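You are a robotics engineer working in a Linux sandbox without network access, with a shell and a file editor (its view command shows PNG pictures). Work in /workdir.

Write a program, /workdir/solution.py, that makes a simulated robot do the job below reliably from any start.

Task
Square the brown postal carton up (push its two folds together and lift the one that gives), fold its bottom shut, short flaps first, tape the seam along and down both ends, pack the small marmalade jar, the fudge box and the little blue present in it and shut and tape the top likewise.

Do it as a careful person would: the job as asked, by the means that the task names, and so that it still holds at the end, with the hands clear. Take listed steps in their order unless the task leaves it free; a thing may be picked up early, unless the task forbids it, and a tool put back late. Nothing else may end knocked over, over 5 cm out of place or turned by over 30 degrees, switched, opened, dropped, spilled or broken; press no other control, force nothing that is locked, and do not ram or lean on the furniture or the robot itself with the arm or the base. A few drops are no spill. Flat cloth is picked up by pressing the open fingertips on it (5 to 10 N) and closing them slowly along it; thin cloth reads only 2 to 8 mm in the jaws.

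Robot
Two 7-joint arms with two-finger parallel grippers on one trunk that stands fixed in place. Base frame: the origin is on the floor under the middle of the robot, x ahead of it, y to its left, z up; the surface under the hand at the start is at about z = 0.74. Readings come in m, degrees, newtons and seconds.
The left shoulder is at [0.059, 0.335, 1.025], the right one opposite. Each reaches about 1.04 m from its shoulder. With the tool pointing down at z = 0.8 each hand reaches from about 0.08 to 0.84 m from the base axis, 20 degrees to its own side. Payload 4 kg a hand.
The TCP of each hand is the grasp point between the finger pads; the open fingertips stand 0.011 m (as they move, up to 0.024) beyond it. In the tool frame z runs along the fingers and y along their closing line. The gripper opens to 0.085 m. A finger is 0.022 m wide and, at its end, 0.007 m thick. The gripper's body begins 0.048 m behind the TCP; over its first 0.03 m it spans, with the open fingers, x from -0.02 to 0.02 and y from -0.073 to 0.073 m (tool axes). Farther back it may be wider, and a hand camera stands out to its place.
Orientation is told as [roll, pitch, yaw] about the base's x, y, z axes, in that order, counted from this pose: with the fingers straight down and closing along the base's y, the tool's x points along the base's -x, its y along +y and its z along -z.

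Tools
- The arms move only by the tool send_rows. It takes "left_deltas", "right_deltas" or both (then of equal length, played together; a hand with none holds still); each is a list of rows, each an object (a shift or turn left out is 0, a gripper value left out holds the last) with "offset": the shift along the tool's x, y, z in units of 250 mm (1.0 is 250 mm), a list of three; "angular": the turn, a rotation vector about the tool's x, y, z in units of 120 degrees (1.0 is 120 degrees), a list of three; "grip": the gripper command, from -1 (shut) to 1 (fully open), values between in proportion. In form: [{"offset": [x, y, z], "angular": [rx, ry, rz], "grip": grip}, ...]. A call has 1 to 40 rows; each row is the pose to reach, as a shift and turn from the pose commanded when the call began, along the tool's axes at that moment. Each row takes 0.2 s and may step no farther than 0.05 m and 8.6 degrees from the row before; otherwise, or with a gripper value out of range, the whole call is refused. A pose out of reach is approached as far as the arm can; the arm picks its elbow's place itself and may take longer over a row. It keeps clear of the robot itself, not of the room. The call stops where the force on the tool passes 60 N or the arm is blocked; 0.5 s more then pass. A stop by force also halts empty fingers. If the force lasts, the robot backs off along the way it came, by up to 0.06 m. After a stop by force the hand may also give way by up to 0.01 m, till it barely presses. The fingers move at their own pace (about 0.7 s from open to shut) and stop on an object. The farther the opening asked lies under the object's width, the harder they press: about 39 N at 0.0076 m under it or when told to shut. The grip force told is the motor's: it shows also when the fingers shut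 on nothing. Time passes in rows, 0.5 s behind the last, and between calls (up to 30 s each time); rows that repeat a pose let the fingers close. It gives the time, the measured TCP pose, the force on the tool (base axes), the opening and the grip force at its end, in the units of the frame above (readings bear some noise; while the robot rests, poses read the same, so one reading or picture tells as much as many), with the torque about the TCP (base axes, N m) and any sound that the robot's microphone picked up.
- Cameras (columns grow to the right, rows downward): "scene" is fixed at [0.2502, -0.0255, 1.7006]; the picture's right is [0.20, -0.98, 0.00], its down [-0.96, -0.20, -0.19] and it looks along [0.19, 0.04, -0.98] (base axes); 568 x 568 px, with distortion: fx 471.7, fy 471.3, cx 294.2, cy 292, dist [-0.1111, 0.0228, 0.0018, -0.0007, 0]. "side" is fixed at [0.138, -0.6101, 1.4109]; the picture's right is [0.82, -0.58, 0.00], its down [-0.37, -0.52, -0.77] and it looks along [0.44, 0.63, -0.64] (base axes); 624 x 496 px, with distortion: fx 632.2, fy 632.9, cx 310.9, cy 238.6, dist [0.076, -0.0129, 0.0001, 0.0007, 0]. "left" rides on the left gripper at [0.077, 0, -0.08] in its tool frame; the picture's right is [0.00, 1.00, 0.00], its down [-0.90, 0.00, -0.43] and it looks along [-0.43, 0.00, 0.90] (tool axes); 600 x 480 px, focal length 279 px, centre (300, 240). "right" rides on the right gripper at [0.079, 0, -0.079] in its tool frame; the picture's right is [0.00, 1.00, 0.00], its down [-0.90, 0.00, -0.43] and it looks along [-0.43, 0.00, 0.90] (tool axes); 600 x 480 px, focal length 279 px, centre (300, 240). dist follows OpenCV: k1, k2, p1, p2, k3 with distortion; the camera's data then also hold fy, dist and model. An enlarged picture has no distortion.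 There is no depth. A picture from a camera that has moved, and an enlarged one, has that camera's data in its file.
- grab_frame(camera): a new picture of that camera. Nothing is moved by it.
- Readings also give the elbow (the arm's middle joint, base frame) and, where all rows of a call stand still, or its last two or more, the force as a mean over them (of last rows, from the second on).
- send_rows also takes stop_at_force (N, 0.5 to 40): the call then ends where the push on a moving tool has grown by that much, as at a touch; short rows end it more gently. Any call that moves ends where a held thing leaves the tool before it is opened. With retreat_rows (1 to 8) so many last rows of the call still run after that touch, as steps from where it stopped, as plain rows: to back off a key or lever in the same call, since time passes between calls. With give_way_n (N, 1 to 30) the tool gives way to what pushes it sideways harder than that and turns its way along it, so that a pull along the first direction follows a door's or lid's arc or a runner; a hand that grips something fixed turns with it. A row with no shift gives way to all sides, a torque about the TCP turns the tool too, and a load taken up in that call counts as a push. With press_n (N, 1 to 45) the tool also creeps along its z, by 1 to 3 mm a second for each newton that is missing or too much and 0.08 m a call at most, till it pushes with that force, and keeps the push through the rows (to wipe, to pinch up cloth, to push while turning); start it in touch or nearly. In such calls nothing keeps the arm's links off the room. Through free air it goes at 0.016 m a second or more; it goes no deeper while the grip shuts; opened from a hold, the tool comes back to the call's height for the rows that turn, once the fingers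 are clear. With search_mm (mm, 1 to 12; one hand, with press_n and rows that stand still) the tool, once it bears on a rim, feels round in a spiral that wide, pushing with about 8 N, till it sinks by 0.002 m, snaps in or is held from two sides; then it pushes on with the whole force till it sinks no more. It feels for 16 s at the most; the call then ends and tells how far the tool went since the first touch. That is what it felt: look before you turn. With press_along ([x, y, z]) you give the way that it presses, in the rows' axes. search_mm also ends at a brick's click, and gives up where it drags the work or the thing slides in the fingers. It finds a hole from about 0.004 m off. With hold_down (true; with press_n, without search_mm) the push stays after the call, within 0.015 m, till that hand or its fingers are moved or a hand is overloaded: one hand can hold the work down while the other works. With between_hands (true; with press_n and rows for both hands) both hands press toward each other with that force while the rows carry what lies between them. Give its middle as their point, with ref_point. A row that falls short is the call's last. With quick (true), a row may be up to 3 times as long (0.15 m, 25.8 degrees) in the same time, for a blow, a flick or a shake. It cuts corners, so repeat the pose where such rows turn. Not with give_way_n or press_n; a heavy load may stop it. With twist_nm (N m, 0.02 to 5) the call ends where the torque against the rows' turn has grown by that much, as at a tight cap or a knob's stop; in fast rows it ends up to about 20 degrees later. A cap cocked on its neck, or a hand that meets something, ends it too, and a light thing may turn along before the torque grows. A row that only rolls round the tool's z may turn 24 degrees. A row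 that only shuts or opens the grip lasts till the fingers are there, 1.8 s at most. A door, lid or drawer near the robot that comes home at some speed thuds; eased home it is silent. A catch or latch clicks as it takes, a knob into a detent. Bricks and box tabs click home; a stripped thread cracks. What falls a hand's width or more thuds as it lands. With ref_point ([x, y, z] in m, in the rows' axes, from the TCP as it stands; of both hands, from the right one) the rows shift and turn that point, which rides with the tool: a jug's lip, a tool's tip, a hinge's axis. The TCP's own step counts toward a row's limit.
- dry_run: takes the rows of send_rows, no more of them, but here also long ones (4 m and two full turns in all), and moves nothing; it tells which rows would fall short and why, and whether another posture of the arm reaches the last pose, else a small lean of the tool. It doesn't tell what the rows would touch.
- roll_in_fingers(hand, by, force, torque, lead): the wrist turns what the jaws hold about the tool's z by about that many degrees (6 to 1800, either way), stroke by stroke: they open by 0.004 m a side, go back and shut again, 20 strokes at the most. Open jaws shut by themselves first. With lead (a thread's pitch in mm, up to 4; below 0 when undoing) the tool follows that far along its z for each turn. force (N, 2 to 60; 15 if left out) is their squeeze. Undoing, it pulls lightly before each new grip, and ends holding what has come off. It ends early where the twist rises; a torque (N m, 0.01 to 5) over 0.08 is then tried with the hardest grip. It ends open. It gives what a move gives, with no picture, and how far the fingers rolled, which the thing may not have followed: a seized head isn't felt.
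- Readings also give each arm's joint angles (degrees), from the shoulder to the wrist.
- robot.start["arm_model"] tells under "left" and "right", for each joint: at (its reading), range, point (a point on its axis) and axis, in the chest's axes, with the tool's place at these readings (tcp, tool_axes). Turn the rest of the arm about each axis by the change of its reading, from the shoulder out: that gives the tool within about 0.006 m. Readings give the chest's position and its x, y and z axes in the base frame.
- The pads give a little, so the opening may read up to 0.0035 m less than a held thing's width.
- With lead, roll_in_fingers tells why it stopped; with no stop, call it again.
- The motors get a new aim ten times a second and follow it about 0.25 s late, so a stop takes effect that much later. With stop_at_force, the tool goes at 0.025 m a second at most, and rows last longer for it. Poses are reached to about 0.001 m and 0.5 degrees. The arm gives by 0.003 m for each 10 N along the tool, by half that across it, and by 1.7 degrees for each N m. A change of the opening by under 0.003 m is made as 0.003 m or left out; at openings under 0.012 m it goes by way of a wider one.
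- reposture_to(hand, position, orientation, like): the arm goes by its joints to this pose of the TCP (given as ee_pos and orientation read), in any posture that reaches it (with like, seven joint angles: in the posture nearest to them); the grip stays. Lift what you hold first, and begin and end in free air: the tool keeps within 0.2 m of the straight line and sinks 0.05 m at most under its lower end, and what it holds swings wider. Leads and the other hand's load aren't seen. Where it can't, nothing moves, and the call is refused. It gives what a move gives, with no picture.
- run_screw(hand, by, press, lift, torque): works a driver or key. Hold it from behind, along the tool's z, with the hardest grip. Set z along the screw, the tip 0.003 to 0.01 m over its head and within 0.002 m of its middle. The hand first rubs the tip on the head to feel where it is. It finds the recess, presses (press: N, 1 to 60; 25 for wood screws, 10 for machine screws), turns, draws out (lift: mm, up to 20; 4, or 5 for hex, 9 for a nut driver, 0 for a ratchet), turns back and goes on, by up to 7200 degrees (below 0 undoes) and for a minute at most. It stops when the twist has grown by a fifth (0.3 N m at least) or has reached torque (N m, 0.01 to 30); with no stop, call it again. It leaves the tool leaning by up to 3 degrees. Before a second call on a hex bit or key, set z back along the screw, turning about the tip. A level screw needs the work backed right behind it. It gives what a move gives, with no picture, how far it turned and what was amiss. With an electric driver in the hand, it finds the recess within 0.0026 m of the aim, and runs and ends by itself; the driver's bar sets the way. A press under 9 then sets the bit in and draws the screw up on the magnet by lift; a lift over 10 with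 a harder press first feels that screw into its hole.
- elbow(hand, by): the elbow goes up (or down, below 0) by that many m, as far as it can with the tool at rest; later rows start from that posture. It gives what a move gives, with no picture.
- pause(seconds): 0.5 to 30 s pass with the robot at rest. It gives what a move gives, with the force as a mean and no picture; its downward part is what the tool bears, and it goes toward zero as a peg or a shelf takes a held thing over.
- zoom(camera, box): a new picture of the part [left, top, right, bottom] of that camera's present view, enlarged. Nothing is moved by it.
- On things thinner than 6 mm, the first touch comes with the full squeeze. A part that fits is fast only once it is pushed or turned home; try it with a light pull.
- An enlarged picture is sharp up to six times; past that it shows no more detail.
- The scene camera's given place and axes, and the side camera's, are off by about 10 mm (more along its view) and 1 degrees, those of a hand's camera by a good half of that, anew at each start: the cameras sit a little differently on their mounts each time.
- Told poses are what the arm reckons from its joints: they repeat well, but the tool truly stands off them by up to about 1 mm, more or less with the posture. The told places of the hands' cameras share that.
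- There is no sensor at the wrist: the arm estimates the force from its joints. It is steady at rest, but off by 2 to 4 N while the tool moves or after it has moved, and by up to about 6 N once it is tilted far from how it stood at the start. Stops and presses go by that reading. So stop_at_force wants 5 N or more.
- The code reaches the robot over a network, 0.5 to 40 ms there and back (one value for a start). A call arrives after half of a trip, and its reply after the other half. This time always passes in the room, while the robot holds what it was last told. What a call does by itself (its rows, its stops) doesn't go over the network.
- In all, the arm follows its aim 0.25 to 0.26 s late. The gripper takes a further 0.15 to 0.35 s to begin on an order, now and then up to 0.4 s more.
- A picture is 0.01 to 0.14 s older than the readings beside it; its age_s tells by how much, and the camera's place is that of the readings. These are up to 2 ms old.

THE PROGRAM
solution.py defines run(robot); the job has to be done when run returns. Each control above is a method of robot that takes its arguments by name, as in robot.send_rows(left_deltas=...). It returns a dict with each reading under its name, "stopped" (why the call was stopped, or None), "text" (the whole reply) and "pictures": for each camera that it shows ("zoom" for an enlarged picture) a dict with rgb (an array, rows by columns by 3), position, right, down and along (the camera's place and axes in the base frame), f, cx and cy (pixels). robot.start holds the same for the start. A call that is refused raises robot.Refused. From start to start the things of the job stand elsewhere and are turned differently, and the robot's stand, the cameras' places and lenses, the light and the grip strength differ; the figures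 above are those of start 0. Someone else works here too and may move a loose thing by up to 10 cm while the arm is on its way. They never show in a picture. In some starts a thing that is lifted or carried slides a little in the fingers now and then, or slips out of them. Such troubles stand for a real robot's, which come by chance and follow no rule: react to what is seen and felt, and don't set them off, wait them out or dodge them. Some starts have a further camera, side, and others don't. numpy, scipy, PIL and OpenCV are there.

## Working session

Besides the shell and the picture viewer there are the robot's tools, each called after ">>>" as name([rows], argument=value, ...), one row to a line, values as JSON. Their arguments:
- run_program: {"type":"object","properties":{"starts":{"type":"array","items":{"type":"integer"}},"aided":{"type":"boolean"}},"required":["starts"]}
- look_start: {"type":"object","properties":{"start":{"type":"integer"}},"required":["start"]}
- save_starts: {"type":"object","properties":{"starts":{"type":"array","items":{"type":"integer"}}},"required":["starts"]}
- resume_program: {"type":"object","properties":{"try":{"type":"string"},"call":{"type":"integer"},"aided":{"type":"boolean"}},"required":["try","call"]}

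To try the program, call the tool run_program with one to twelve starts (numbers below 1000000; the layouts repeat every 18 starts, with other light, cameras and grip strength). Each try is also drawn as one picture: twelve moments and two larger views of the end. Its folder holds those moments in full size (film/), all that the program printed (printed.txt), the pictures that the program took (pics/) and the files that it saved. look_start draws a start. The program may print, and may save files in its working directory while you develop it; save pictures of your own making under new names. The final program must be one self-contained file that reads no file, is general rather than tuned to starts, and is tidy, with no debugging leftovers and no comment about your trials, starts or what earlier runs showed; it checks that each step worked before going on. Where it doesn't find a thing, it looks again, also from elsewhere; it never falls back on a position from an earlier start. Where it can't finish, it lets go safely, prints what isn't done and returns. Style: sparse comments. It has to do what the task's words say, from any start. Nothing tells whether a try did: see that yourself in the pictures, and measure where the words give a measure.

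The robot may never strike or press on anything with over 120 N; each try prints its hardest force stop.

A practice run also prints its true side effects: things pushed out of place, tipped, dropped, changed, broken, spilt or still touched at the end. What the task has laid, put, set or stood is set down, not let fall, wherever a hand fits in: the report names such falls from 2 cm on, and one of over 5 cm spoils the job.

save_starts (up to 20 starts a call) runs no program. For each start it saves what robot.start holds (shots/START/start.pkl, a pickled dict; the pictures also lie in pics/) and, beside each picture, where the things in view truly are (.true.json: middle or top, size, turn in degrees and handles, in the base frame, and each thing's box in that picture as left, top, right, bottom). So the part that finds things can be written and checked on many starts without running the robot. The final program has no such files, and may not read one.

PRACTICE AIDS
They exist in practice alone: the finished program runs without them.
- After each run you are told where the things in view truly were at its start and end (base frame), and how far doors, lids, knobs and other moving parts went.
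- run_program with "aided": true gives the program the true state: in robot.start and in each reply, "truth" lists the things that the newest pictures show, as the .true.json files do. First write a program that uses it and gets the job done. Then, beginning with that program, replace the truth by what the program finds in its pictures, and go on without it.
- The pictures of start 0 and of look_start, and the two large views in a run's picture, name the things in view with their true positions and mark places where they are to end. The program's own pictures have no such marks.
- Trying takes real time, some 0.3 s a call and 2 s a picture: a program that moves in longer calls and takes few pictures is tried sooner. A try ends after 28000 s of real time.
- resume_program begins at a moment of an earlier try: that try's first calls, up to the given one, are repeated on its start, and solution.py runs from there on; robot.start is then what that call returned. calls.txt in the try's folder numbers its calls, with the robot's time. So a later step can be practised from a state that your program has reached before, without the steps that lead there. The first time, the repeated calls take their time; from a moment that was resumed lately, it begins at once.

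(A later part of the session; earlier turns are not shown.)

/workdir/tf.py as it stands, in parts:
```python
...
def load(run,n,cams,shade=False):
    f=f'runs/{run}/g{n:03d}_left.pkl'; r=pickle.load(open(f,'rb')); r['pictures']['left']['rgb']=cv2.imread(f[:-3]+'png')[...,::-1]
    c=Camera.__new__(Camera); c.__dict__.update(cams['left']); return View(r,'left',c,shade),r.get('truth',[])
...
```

View /workdir/runs/074_start103/film.png

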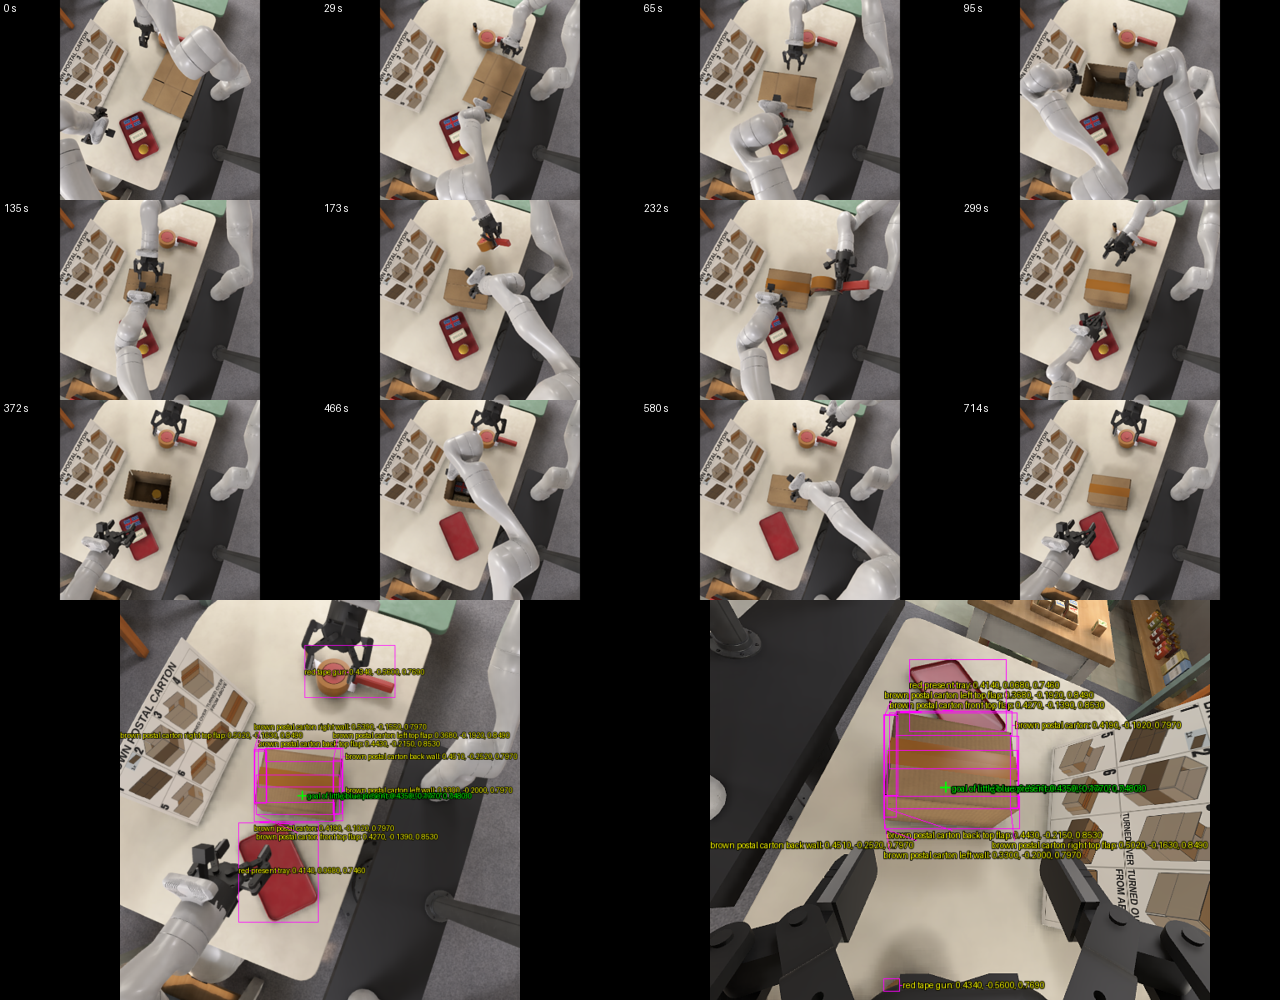

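```bash
cd /workdir && cat > walls.py <<'E'
import sys,glob,json,cv2,numpy as np
rows=[]
for run in sorted(glob.glob(f'runs/{sys.argv[1]}*')):
    fs=sorted(glob.glob(run+'/pics/*.png')); k=''.join(f.split('_')[-1][0] for f in fs); ims=[]
    for i in range(len(k)):
        if k[i:i+6]=='lrlllr':
            J=[json.load(open(f[:-3]+'json')) for f in fs[i+2:i+4]]
            if J[0]['position'][0]-J[1]['position'][0]>.33:
                ims+=[cv2.resize(cv2.imread(f)[150:440,130:470],(230,196),interpolation=cv2.INTER_AREA) for f in fs[i+2:i+4]]
    n=len(ims)//2; ims=(ims[:2]+ims[-2:] if n>1 else ims+[np.zeros((196,230,3),np.uint8)]*4)[:4]
    ims.append(cv2.resize(cv2.imread(sorted(glob.glob(run+'/film/*'))[-1]),(230,196),interpolation=cv2.INTER_AREA))
    r=np.hstack(ims); cv2.putText(r,run[9:]+' checks %d'%n,(4,14),0,.5,(0,255,255),1); rows.append(r)
cv2.imwrite('v/a.jpg',np.vstack(rows))
E
python3 walls.py 074
```

```text
(no output)
```

View /workdir/v/a.jpg

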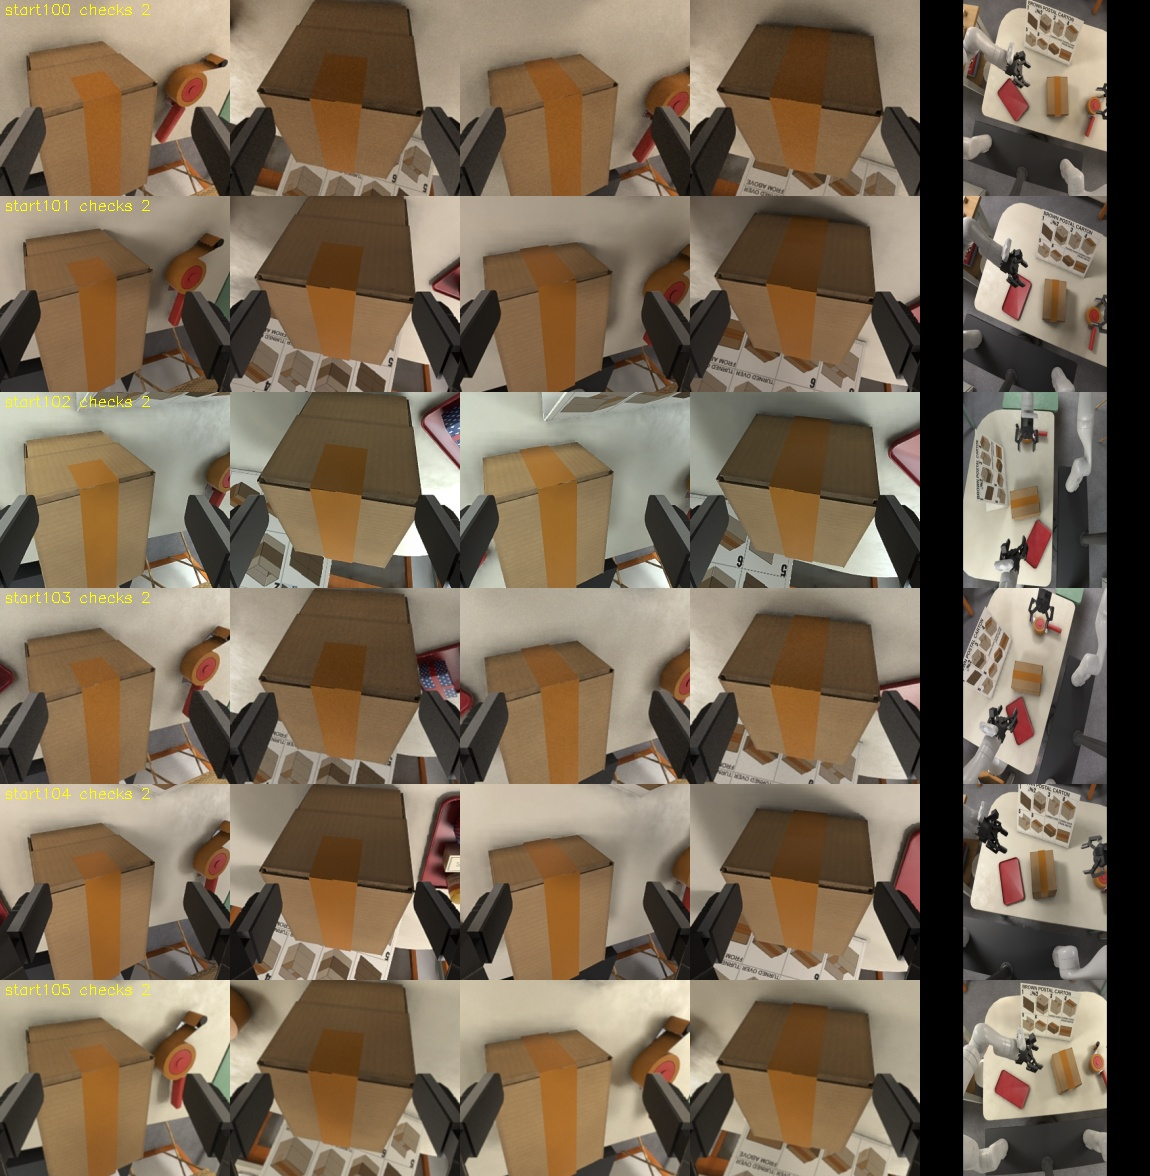

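```bash
cd /workdir && cmp solution.py final_v1.py && wc -l solution.py
```

```text
1424 solution.py
```

>>> run_program(starts=[106,107,108,109,110,111])

```text
start 106: the program ran to its end; ended at 773 s after 318 calls; force stops 0; side effects: none; picture: runs/075_start106/film.png
truly, at the start (base frame, m): brown postal carton middle [0.469, -0.112, 0.742], turned -94.0 degrees; small marmalade jar middle [0.527, 0.227, 0.772], turned 158.0 degrees; brown postal carton inside top [0.419, -0.109, 0.818], turned -94.0 degrees; fudge box middle [0.557, 0.301, 0.76], turned 161.0 degrees; little blue present middle [0.587, 0.375, 0.762], turned 156.0 degrees; red present tray middle [0.557, 0.301, 0.746], turned 158.0 degrees; brown postal carton left wall middle [0.471, -0.082, 0.748], turned to 2.0 degrees (shut 90.0, open 0.0); brown postal carton left bottom flap middle [0.381, -0.076, 0.748], turned to 0.0 degrees (shut 90.0, open 0.0); brown postal carton front bottom flap middle [0.375, -0.106, 0.742], turned to 0.0 degrees (shut 90.0, open 0.0); brown postal carton left top flap middle [0.561, -0.088, 0.748], turned to 0.0 degrees (shut 90.0, open 0.0); brown postal carton front top flap middle [0.563, -0.118, 0.742], turned to 0.0 degrees (shut 90.0, open 0.0); brown postal carton back wall middle [0.459, -0.262, 0.751], turned to 178.0 degrees (shut 90.0, open 0.0); brown postal carton back bottom flap middle [0.365, -0.255, 0.751], turned to 0.0 degrees (shut 90.0, open 0.0); brown postal carton back top flap middle [0.553, -0.268, 0.751], turned to 0.0 degrees (shut 90.0, open 0.0); brown postal carton right wall middle [0.457, -0.292, 0.744], turned to 2.0 degrees (shut 90.0, open 0.0); brown postal carton right bottom flap middle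 [0.367, -0.286, 0.744], turned to -0.0 degrees (shut 90.0, open 0.0)
truly, at the end (base frame, m): brown postal carton middle [0.418, -0.101, 0.797], turned 12.0 degrees; small marmalade jar middle [0.424, -0.179, 0.774], turned 128.0 degrees; brown postal carton inside top [0.434, -0.176, 0.748], turned 12.0 degrees; fudge box middle [0.471, -0.124, 0.763], turned -173.0 degrees; little blue present middle [0.495, -0.198, 0.765], turned -178.0 degrees; brown postal carton back top flap middle [0.441, -0.215, 0.853], turned to 90.2 degrees (shut 90.0, open 0.0); brown postal carton front top flap middle [0.426, -0.139, 0.853], turned to 90.3 degrees (shut 90.0, open 0.0); brown postal carton left top flap middle [0.367, -0.191, 0.849], turned to 90.0 degrees (shut 90.0, open 0.0); brown postal carton right top flap middle [0.501, -0.162, 0.849], turned to 90.0 degrees (shut 90.0, open 0.0); brown postal carton back wall middle [0.45, -0.252, 0.797], turned to 89.8 degrees (shut 90.0, open 0.0); red tape gun middle [0.481, -0.457, 0.769], turned 0.0 degrees; brown postal carton left wall middle [0.329, -0.199, 0.797], turned to 90.2 degrees (shut 90.0, open 0.0); brown postal carton right wall middle [0.538, -0.154, 0.797], turned to 90.2 degrees (shut 90.0, open 0.0); brown postal carton back bottom flap middle [0.441, -0.215, 0.742], turned to 90.0 degrees (shut 90.0, open 0.0); brown postal carton front bottom flap middle [0.426, -0.139, 0.742], turned to 90.0 degrees (shut 90.0, open 0.0); brown postal carton left bottom flap middle [0.367, -0.191, 0.745], turned to 89.7 degrees (shut 90.0, open 0.0)
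truly, parts that move: brown postal carton left wall turns from 90 (shut) to 0 (open) degrees: 2 at the start, 2 to 133.1 on the way, 90.2 at the end; brown postal carton left bottom flap turns from 90 (shut) to 0 (open) degrees: 0 at the start, 0 to 140.2 on the way, 89.7 at the end; brown postal carton front bottom flap turns from 90 (shut) to 0 (open) degrees: 0 at the start, 0 to 90.3 on the way, 90 at the end; brown postal carton left top flap turns from 90 (shut) to 0 (open) degrees: 0 at the start, 0 to 139.3 on the way, 90 at the end; brown postal carton front top flap turns from 90 (shut) to 0 (open) degrees: 0 at the start, -1.2 to 90.3 on the way, 90.3 at the end; brown postal carton back wall turns from 90 (shut) to 0 (open) degrees: 178 at the start, 46.9 to 178 on the way, 89.8 at the end; brown postal carton back bottom flap turns from 90 (shut) to 0 (open) degrees: 0 at the start, 0 to 90.3 on the way, 90 at the end; brown postal carton back top flap turns from 90 (shut) to 0 (open) degrees: 0 at the start, 0 to 90.3 on the way, 90.2 at the end
The carton is packed, and taped shut at the bottom and the top.

start 107: the program ran to its end; ended at 685 s after 293 calls; force stops 0; side effects: none; picture: runs/075_start107/film.png
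truly, at the start (base frame, m): brown postal carton middle [0.56, -0.154, 0.742], turned -71.0 degrees; small marmalade jar middle [0.688, 0.12, 0.772], turned -84.0 degrees; brown postal carton inside top [0.513, -0.17, 0.818], turned -71.0 degrees; fudge box middle [0.608, 0.111, 0.76], turned -81.0 degrees; little blue present middle [0.529, 0.102, 0.762], turned -86.0 degrees; red present tray middle [0.608, 0.111, 0.746], turned -84.0 degrees; brown postal carton left bottom flap middle [0.465, -0.155, 0.748], turned to 0.0 degrees (shut 90.0, open 0.0); brown postal carton front bottom flap middle [0.471, -0.185, 0.742], turned to 0.0 degrees (shut 90.0, open 0.0); brown postal carton left top flap middle [0.635, -0.097, 0.748], turned to 0.0 degrees (shut 90.0, open 0.0); brown postal carton left wall middle [0.55, -0.126, 0.748], turned to 2.0 degrees (shut 90.0, open 0.0); brown postal carton back bottom flap middle [0.52, -0.327, 0.751], turned to 0.0 degrees (shut 90.0, open 0.0); brown postal carton front top flap middle [0.648, -0.124, 0.742], turned to 0.0 degrees (shut 90.0, open 0.0); brown postal carton right bottom flap middle [0.533, -0.354, 0.744], turned to -0.0 degrees (shut 90.0, open 0.0); brown postal carton back wall middle [0.608, -0.296, 0.751], turned to 178.0 degrees (shut 90.0, open 0.0); carton leaflet middle [0.874, -0.04, 0.873], turned -95.0 degrees; brown postal carton back top flap middle [0.697, -0.265, 0.751], turned to 0.0 degrees (shut 90.0, open 0.0)
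truly, at the end (base frame, m): brown postal carton middle [0.421, -0.101, 0.797], turned 12.0 degrees; small marmalade jar middle [0.426, -0.178, 0.774], turned 21.0 degrees; brown postal carton inside top [0.437, -0.176, 0.748], turned 12.0 degrees; fudge box middle [0.473, -0.123, 0.763], turned 7.0 degrees; little blue present middle [0.497, -0.198, 0.765], turned 2.0 degrees; brown postal carton back top flap middle [0.445, -0.214, 0.853], turned to 90.2 degrees (shut 90.0, open 0.0); brown postal carton front top flap middle [0.429, -0.138, 0.853], turned to 90.3 degrees (shut 90.0, open 0.0); brown postal carton left top flap middle [0.37, -0.191, 0.849], turned to 90.0 degrees (shut 90.0, open 0.0); brown postal carton right top flap middle [0.504, -0.161, 0.849], turned to 90.0 degrees (shut 90.0, open 0.0); brown postal carton back wall middle [0.453, -0.251, 0.797], turned to 89.7 degrees (shut 90.0, open 0.0); brown postal carton left wall middle [0.332, -0.199, 0.797], turned to 90.3 degrees (shut 90.0, open 0.0); brown postal carton right wall middle [0.541, -0.153, 0.797], turned to 90.3 degrees (shut 90.0, open 0.0); red tape gun middle [0.531, -0.505, 0.769], turned -26.0 degrees; brown postal carton back bottom flap middle [0.445, -0.214, 0.742], turned to 90.0 degrees (shut 90.0, open 0.0); brown postal carton front bottom flap middle [0.429, -0.138, 0.742], turned to 90.0 degrees (shut 90.0, open 0.0); red present tray middle [0.608, 0.111, 0.746], turned -84.0 degrees
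truly, parts that move: brown postal carton left bottom flap turns from 90 (shut) to 0 (open) degrees: 0 at the start, 0 to 138.3 on the way, 89.7 at the end; brown postal carton front bottom flap turns from 90 (shut) to 0 (open) degrees: 0 at the start, 0 to 90.3 on the way, 90 at the end; brown postal carton left top flap turns from 90 (shut) to 0 (open) degrees: 0 at the start, 0 to 141.2 on the way, 90 at the end; brown postal carton left wall turns from 90 (shut) to 0 (open) degrees: 2 at the start, 2 to 133.8 on the way, 90.3 at the end; brown postal carton back bottom flap turns from 90 (shut) to 0 (open) degrees: 0 at the start, 0 to 90.3 on the way, 90 at the end; brown postal carton front top flap turns from 90 (shut) to 0 (open) degrees: 0 at the start, -1.3 to 90.3 on the way, 90.3 at the end; brown postal carton right bottom flap turns from 90 (shut) to 0 (open) degrees: -0 at the start, -0 to 141.7 on the way, 89.7 at the end; brown postal carton back wall turns from 90 (shut) to 0 (open) degrees: 178 at the start, 46.2 to 178 on the way, 89.7 at the end
The carton is packed, and taped shut at the bottom and the top.

start 108: the program ran to its end; ended at 815 s after 344 calls; force stops 0; side effects: none; picture: runs/075_start108/film.png
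truly, at the start (base frame, m): brown postal carton middle [0.445, -0.061, 0.742], turned -125.0 degrees; small marmalade jar middle [0.357, 0.214, 0.772], turned 83.0 degrees; brown postal carton inside top [0.404, -0.032, 0.818], turned -125.0 degrees; fudge box middle [0.437, 0.204, 0.76], turned 86.0 degrees; little blue present middle [0.516, 0.195, 0.762], turned 81.0 degrees; red present tray middle [0.437, 0.204, 0.746], turned 83.0 degrees; brown postal carton back wall middle [0.359, -0.184, 0.751], turned to 178.0 degrees (shut 90.0, open 0.0); brown postal carton back top flap middle [0.436, -0.237, 0.751], turned to 0.0 degrees (shut 90.0, open 0.0); brown postal carton left wall middle [0.462, -0.036, 0.748], turned to 2.0 degrees (shut 90.0, open 0.0); brown postal carton front top flap middle [0.522, -0.114, 0.742], turned to 0.0 degrees (shut 90.0, open 0.0); brown postal carton left top flap middle [0.536, -0.087, 0.748], turned to 0.0 degrees (shut 90.0, open 0.0); brown postal carton right wall middle [0.342, -0.209, 0.744], turned to 2.0 degrees (shut 90.0, open 0.0); brown postal carton right top flap middle [0.416, -0.26, 0.744], turned to -0.0 degrees (shut 90.0, open 0.0); brown postal carton back bottom flap middle [0.282, -0.13, 0.751], turned to 0.0 degrees (shut 90.0, open 0.0); brown postal carton left bottom flap middle [0.388, 0.015, 0.748], turned to 0.0 degrees (shut 90.0, open 0.0); brown postal carton front bottom flap middle [0.368, -0.007, 0.742], turned to 0.0 degrees (shut 90.0, open 0.0)
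truly, at the end (base frame, m): brown postal carton middle [0.422, -0.101, 0.797], turned 13.0 degrees; small marmalade jar middle [0.429, -0.178, 0.774], turned -170.0 degrees; brown postal carton inside top [0.439, -0.176, 0.748], turned 13.0 degrees; fudge box middle [0.475, -0.122, 0.763], turned 8.0 degrees; little blue present middle [0.501, -0.199, 0.765], turned 4.0 degrees; brown postal carton back top flap middle [0.446, -0.214, 0.853], turned to 90.2 degrees (shut 90.0, open 0.0); brown postal carton front top flap middle [0.43, -0.138, 0.853], turned to 90.3 degrees (shut 90.0, open 0.0); brown postal carton left top flap middle [0.371, -0.192, 0.849], turned to 90.0 degrees (shut 90.0, open 0.0); brown postal carton right top flap middle [0.505, -0.16, 0.849], turned to 90.0 degrees (shut 90.0, open 0.0); brown postal carton back wall middle [0.455, -0.251, 0.797], turned to 89.4 degrees (shut 90.0, open 0.0); brown postal carton left wall middle [0.334, -0.2, 0.797], turned to 90.6 degrees (shut 90.0, open 0.0); brown postal carton right wall middle [0.542, -0.152, 0.797], turned to 90.6 degrees (shut 90.0, open 0.0); red tape gun middle [0.398, -0.56, 0.769], turned 2.0 degrees; brown postal carton back bottom flap middle [0.446, -0.214, 0.742], turned to 90.0 degrees (shut 90.0, open 0.0); red present tray middle [0.437, 0.204, 0.746], turned 83.0 degrees; brown postal carton front bottom flap middle [0.43, -0.138, 0.742], turned to 90.0 degrees (shut 90.0, open 0.0)
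truly, parts that move: brown postal carton back wall turns from 90 (shut) to 0 (open) degrees: 178 at the start, 47.2 to 178 on the way, 89.4 at the end; brown postal carton back top flap turns from 90 (shut) to 0 (open) degrees: 0 at the start, 0 to 90.3 on the way, 90.2 at the end; brown postal carton left wall turns from 90 (shut) to 0 (open) degrees: 2 at the start, 2 to 132.8 on the way, 90.6 at the end; brown postal carton front top flap turns from 90 (shut) to 0 (open) degrees: 0 at the start, -1.5 to 90.3 on the way, 90.3 at the end; brown postal carton left top flap turns from 90 (shut) to 0 (open) degrees: 0 at the start, 0 to 140.3 on the way, 90 at the end; brown postal carton right wall turns from 90 (shut) to 0 (open) degrees: 2 at the start, 2 to 132.8 on the way, 90.6 at the end; brown postal carton right top flap turns from 90 (shut) to 0 (open) degrees: -0 at the start, -0 to 141.8 on the way, 90 at the end; brown postal carton back bottom flap turns from 90 (shut) to 0 (open) degrees: 0 at the start, 0 to 90.3 on the way, 90 at the end
The carton is packed, and taped shut at the bottom and the top.

start 109: the program ran to its end; ended at 690 s after 295 calls; force stops 0; side effects: none; picture: runs/075_start109/film.png
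truly, at the start (base frame, m): brown postal carton middle [0.425, -0.195, 0.742], turned -92.0 degrees; small marmalade jar middle [0.585, 0.222, 0.772], turned -20.0 degrees; brown postal carton inside top [0.375, -0.194, 0.818], turned -92.0 degrees; fudge box middle [0.558, 0.146, 0.76], turned -17.0 degrees; little blue present middle [0.531, 0.071, 0.762], turned -22.0 degrees; brown postal carton back top flap middle [0.515, -0.348, 0.751], turned to 0.0 degrees (shut 90.0, open 0.0); red present tray middle [0.558, 0.146, 0.746], turned -20.0 degrees; brown postal carton front top flap middle [0.519, -0.198, 0.742], turned to 0.0 degrees (shut 90.0, open 0.0); brown postal carton right top flap middle [0.51, -0.378, 0.744], turned to -0.0 degrees (shut 90.0, open 0.0); brown postal carton left top flap middle [0.516, -0.168, 0.748], turned to 0.0 degrees (shut 90.0, open 0.0); brown postal carton back wall middle [0.421, -0.345, 0.751], turned to 178.0 degrees (shut 90.0, open 0.0); brown postal carton left wall middle [0.426, -0.165, 0.748], turned to 2.0 degrees (shut 90.0, open 0.0); carton leaflet middle [0.838, -0.238, 0.873], turned -99.0 degrees; brown postal carton back bottom flap middle [0.327, -0.343, 0.751], turned to 0.0 degrees (shut 90.0, open 0.0); red tape gun middle [0.498, -0.543, 0.769], turned -13.0 degrees; brown postal carton front bottom flap middle [0.331, -0.193, 0.742], turned to 0.0 degrees (shut 90.0, open 0.0)
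truly, at the end (base frame, m): brown postal carton middle [0.42, -0.099, 0.797], turned 12.0 degrees; small marmalade jar middle [0.431, -0.175, 0.772], turned -49.0 degrees; brown postal carton inside top [0.436, -0.174, 0.748], turned 12.0 degrees; fudge box middle [0.477, -0.12, 0.763], turned 7.0 degrees; little blue present middle [0.502, -0.197, 0.765], turned 5.0 degrees; brown postal carton front top flap middle [0.428, -0.136, 0.853], turned to 90.3 degrees (shut 90.0, open 0.0); brown postal carton back top flap middle [0.444, -0.212, 0.853], turned to 90.2 degrees (shut 90.0, open 0.0); brown postal carton left top flap middle [0.369, -0.189, 0.849], turned to 90.0 degrees (shut 90.0, open 0.0); brown postal carton right top flap middle [0.503, -0.159, 0.849], turned to 90.0 degrees (shut 90.0, open 0.0); brown postal carton back wall middle [0.452, -0.249, 0.797], turned to 89.8 degrees (shut 90.0, open 0.0); brown postal carton left wall middle [0.331, -0.197, 0.797], turned to 90.2 degrees (shut 90.0, open 0.0); brown postal carton right wall middle [0.54, -0.152, 0.797], turned to 90.2 degrees (shut 90.0, open 0.0); red tape gun middle [0.501, -0.54, 0.769], turned -12.0 degrees; red present tray middle [0.558, 0.146, 0.746], turned -20.0 degrees; brown postal carton back bottom flap middle [0.444, -0.212, 0.742], turned to 90.0 degrees (shut 90.0, open 0.0); brown postal carton front bottom flap middle [0.428, -0.136, 0.742], turned to 90.0 degrees (shut 90.0, open 0.0)
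truly, parts that move: brown postal carton back top flap turns from 90 (shut) to 0 (open) degrees: 0 at the start, 0 to 90.3 on the way, 90.2 at the end; brown postal carton front top flap turns from 90 (shut) to 0 (open) degrees: 0 at the start, -1.4 to 90.3 on the way, 90.3 at the end; brown postal carton right top flap turns from 90 (shut) to 0 (open) degrees: -0 at the start, -0 to 142.6 on the way, 90 at the end; brown postal carton left top flap turns from 90 (shut) to 0 (open) degrees: 0 at the start, 0 to 140.9 on the way, 90 at the end; brown postal carton back wall turns from 90 (shut) to 0 (open) degrees: 178 at the start, 47.1 to 178 on the way, 89.8 at the end; brown postal carton left wall turns from 90 (shut) to 0 (open) degrees: 2 at the start, 2 to 132.9 on the way, 90.2 at the end; brown postal carton back bottom flap turns from 90 (shut) to 0 (open) degrees: 0 at the start, 0 to 90.3 on the way, 90 at the end; brown postal carton front bottom flap turns from 90 (shut) to 0 (open) degrees: 0 at the start, 0 to 90.3 on the way, 90 at the end
The carton is packed, and taped shut at the bottom and the top.

start 110: the program ran to its end; ended at 760 s after 321 calls; force stops 0; side effects: none; picture: runs/075_start110/film.png
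truly, at the start (base frame, m): brown postal carton middle [0.416, -0.205, 0.742], turned -69.0 degrees; small marmalade jar middle [0.43, 0.034, 0.772], turned -167.0 degrees; brown postal carton inside top [0.37, -0.223, 0.818], turned -69.0 degrees; fudge box middle [0.413, 0.112, 0.76], turned -164.0 degrees; little blue present middle [0.395, 0.19, 0.762], turned -169.0 degrees; red present tray middle [0.413, 0.112, 0.746], turned -167.0 degrees; brown postal carton back wall middle [0.471, -0.344, 0.751], turned to 178.0 degrees (shut 90.0, open 0.0); brown postal carton back bottom flap middle [0.383, -0.378, 0.751], turned to 0.0 degrees (shut 90.0, open 0.0); brown postal carton back top flap middle [0.558, -0.31, 0.751], turned to 0.0 degrees (shut 90.0, open 0.0); brown postal carton left top flap middle [0.489, -0.144, 0.748], turned to 0.0 degrees (shut 90.0, open 0.0); brown postal carton left wall middle [0.405, -0.177, 0.748], turned to 2.0 degrees (shut 90.0, open 0.0); brown postal carton front bottom flap middle [0.329, -0.239, 0.742], turned to 0.0 degrees (shut 90.0, open 0.0); brown postal carton left bottom flap middle [0.321, -0.209, 0.748], turned to 0.0 degrees (shut 90.0, open 0.0); brown postal carton front top flap middle [0.503, -0.17, 0.742], turned to 0.0 degrees (shut 90.0, open 0.0); carton leaflet middle [0.72, -0.241, 0.873], turned -72.0 degrees; red tape gun middle [0.451, -0.606, 0.769], turned -10.0 degrees
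truly, at the end (base frame, m): brown postal carton middle [0.42, -0.1, 0.797], turned 13.0 degrees; small marmalade jar middle [0.431, -0.176, 0.772], turned 166.0 degrees; brown postal carton inside top [0.437, -0.174, 0.748], turned 13.0 degrees; fudge box middle [0.472, -0.12, 0.763], turned 8.0 degrees; little blue present middle [0.501, -0.199, 0.765], turned 3.0 degrees; brown postal carton back top flap middle [0.444, -0.213, 0.853], turned to 90.2 degrees (shut 90.0, open 0.0); brown postal carton front top flap middle [0.429, -0.137, 0.853], turned to 90.3 degrees (shut 90.0, open 0.0); brown postal carton left top flap middle [0.37, -0.191, 0.849], turned to 90.0 degrees (shut 90.0, open 0.0); brown postal carton right top flap middle [0.503, -0.159, 0.849], turned to 90.0 degrees (shut 90.0, open 0.0); brown postal carton back wall middle [0.453, -0.25, 0.797], turned to 89.3 degrees (shut 90.0, open 0.0); red present tray middle [0.413, 0.112, 0.746], turned -167.0 degrees; brown postal carton left wall middle [0.332, -0.199, 0.797], turned to 90.7 degrees (shut 90.0, open 0.0); brown postal carton right wall middle [0.54, -0.151, 0.797], turned to 90.7 degrees (shut 90.0, open 0.0); brown postal carton back bottom flap middle [0.444, -0.213, 0.742], turned to 90.0 degrees (shut 90.0, open 0.0); brown postal carton front bottom flap middle [0.429, -0.137, 0.742], turned to 90.0 degrees (shut 90.0, open 0.0); red tape gun middle [0.453, -0.6, 0.769], turned -8.0 degrees
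truly, parts that move: brown postal carton back wall turns from 90 (shut) to 0 (open) degrees: 178 at the start, 47.2 to 178 on the way, 89.3 at the end; brown postal carton back bottom flap turns from 90 (shut) to 0 (open) degrees: 0 at the start, 0 to 90.3 on the way, 90 at the end; brown postal carton back top flap turns from 90 (shut) to 0 (open) degrees: 0 at the start, 0 to 90.3 on the way, 90.2 at the end; brown postal carton left top flap turns from 90 (shut) to 0 (open) degrees: 0 at the start, 0 to 141.1 on the way, 90 at the end; brown postal carton left wall turns from 90 (shut) to 0 (open) degrees: 2 at the start, 2 to 132.8 on the way, 90.7 at the end; brown postal carton front bottom flap turns from 90 (shut) to 0 (open) degrees: 0 at the start, 0 to 90.3 on the way, 90 at the end; brown postal carton left bottom flap turns from 90 (shut) to 0 (open) degrees: 0 at the start, 0 to 140.2 on the way, 89.7 at the end; brown postal carton front top flap turns from 90 (shut) to 0 (open) degrees: 0 at the start, -1.3 to 90.3 on the way, 90.3 at the end
The carton is packed, and taped shut at the bottom and the top.

start 111: the program ran to its end; ended at 769 s after 323 calls; force stops 0; side effects: none; picture: runs/075_start111/film.png
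truly, at the start (base frame, m): brown postal carton middle [0.384, -0.184, 0.742], turned -104.0 degrees; small marmalade jar middle [0.332, 0.063, 0.772], turned 122.0 degrees; brown postal carton inside top [0.335, -0.172, 0.818], turned -104.0 degrees; fudge box middle [0.4, 0.105, 0.76], turned 125.0 degrees; little blue present middle [0.467, 0.148, 0.762], turned 120.0 degrees; red present tray middle [0.4, 0.105, 0.746], turned 122.0 degrees; brown postal carton back top flap middle [0.439, -0.352, 0.751], turned to 0.0 degrees (shut 90.0, open 0.0); brown postal carton right top flap middle [0.428, -0.381, 0.744], turned to -0.0 degrees (shut 90.0, open 0.0); brown postal carton back wall middle [0.348, -0.33, 0.751], turned to 178.0 degrees (shut 90.0, open 0.0); brown postal carton front top flap middle [0.475, -0.207, 0.742], turned to 0.0 degrees (shut 90.0, open 0.0); brown postal carton left top flap middle [0.478, -0.177, 0.748], turned to 0.0 degrees (shut 90.0, open 0.0); brown postal carton left wall middle [0.391, -0.155, 0.748], turned to 2.0 degrees (shut 90.0, open 0.0); brown postal carton back bottom flap middle [0.257, -0.307, 0.751], turned to 0.0 degrees (shut 90.0, open 0.0); carton leaflet middle [0.729, -0.222, 0.873], turned -102.0 degrees; brown postal carton front bottom flap middle [0.292, -0.162, 0.742], turned to 0.0 degrees (shut 90.0, open 0.0); brown postal carton left bottom flap middle [0.304, -0.133, 0.748], turned to 0.0 degrees (shut 90.0, open 0.0)
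truly, at the end (base frame, m): brown postal carton middle [0.42, -0.101, 0.797], turned 13.0 degrees; small marmalade jar middle [0.431, -0.176, 0.772], turned -86.0 degrees; brown postal carton inside top [0.437, -0.175, 0.748], turned 13.0 degrees; fudge box middle [0.475, -0.121, 0.763], turned -174.0 degrees; little blue present middle [0.5, -0.197, 0.765], turned 1.0 degrees; brown postal carton back top flap middle [0.444, -0.214, 0.853], turned to 90.2 degrees (shut 90.0, open 0.0); brown postal carton front top flap middle [0.429, -0.138, 0.853], turned to 90.3 degrees (shut 90.0, open 0.0); brown postal carton left top flap middle [0.369, -0.191, 0.849], turned to 90.0 degrees (shut 90.0, open 0.0); brown postal carton right top flap middle [0.503, -0.16, 0.849], turned to 90.0 degrees (shut 90.0, open 0.0); brown postal carton back wall middle [0.453, -0.251, 0.797], turned to 89.6 degrees (shut 90.0, open 0.0); red present tray middle [0.4, 0.105, 0.746], turned 122.0 degrees; brown postal carton left wall middle [0.332, -0.199, 0.797], turned to 90.4 degrees (shut 90.0, open 0.0); brown postal carton right wall middle [0.541, -0.152, 0.797], turned to 90.4 degrees (shut 90.0, open 0.0); brown postal carton back bottom flap middle [0.444, -0.214, 0.742], turned to 90.0 degrees (shut 90.0, open 0.0); brown postal carton front bottom flap middle [0.429, -0.138, 0.742], turned to 90.0 degrees (shut 90.0, open 0.0); brown postal carton left bottom flap middle [0.369, -0.191, 0.745], turned to 89.7 degrees (shut 90.0, open 0.0)
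truly, parts that move: brown postal carton back top flap turns from 90 (shut) to 0 (open) degrees: 0 at the start, 0 to 90.3 on the way, 90.2 at the end; brown postal carton right top flap turns from 90 (shut) to 0 (open) degrees: -0 at the start, -0 to 139.7 on the way, 90 at the end; brown postal carton back wall turns from 90 (shut) to 0 (open) degrees: 178 at the start, 47 to 178 on the way, 89.6 at the end; brown postal carton front top flap turns from 90 (shut) to 0 (open) degrees: 0 at the start, -1.4 to 90.3 on the way, 90.3 at the end; brown postal carton left top flap turns from 90 (shut) to 0 (open) degrees: 0 at the start, 0 to 140.7 on the way, 90 at the end; brown postal carton left wall turns from 90 (shut) to 0 (open) degrees: 2 at the start, 2 to 133 on the way, 90.4 at the end; brown postal carton back bottom flap turns from 90 (shut) to 0 (open) degrees: 0 at the start, 0 to 90.3 on the way, 90 at the end; brown postal carton front bottom flap turns from 90 (shut) to 0 (open) degrees: 0 at the start, 0 to 90.3 on the way, 90 at the end
The carton is packed, and taped shut at the bottom and the top.
```

```bash
cd /workdir && python3 walls.py 075
```

```text
(no output)
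```

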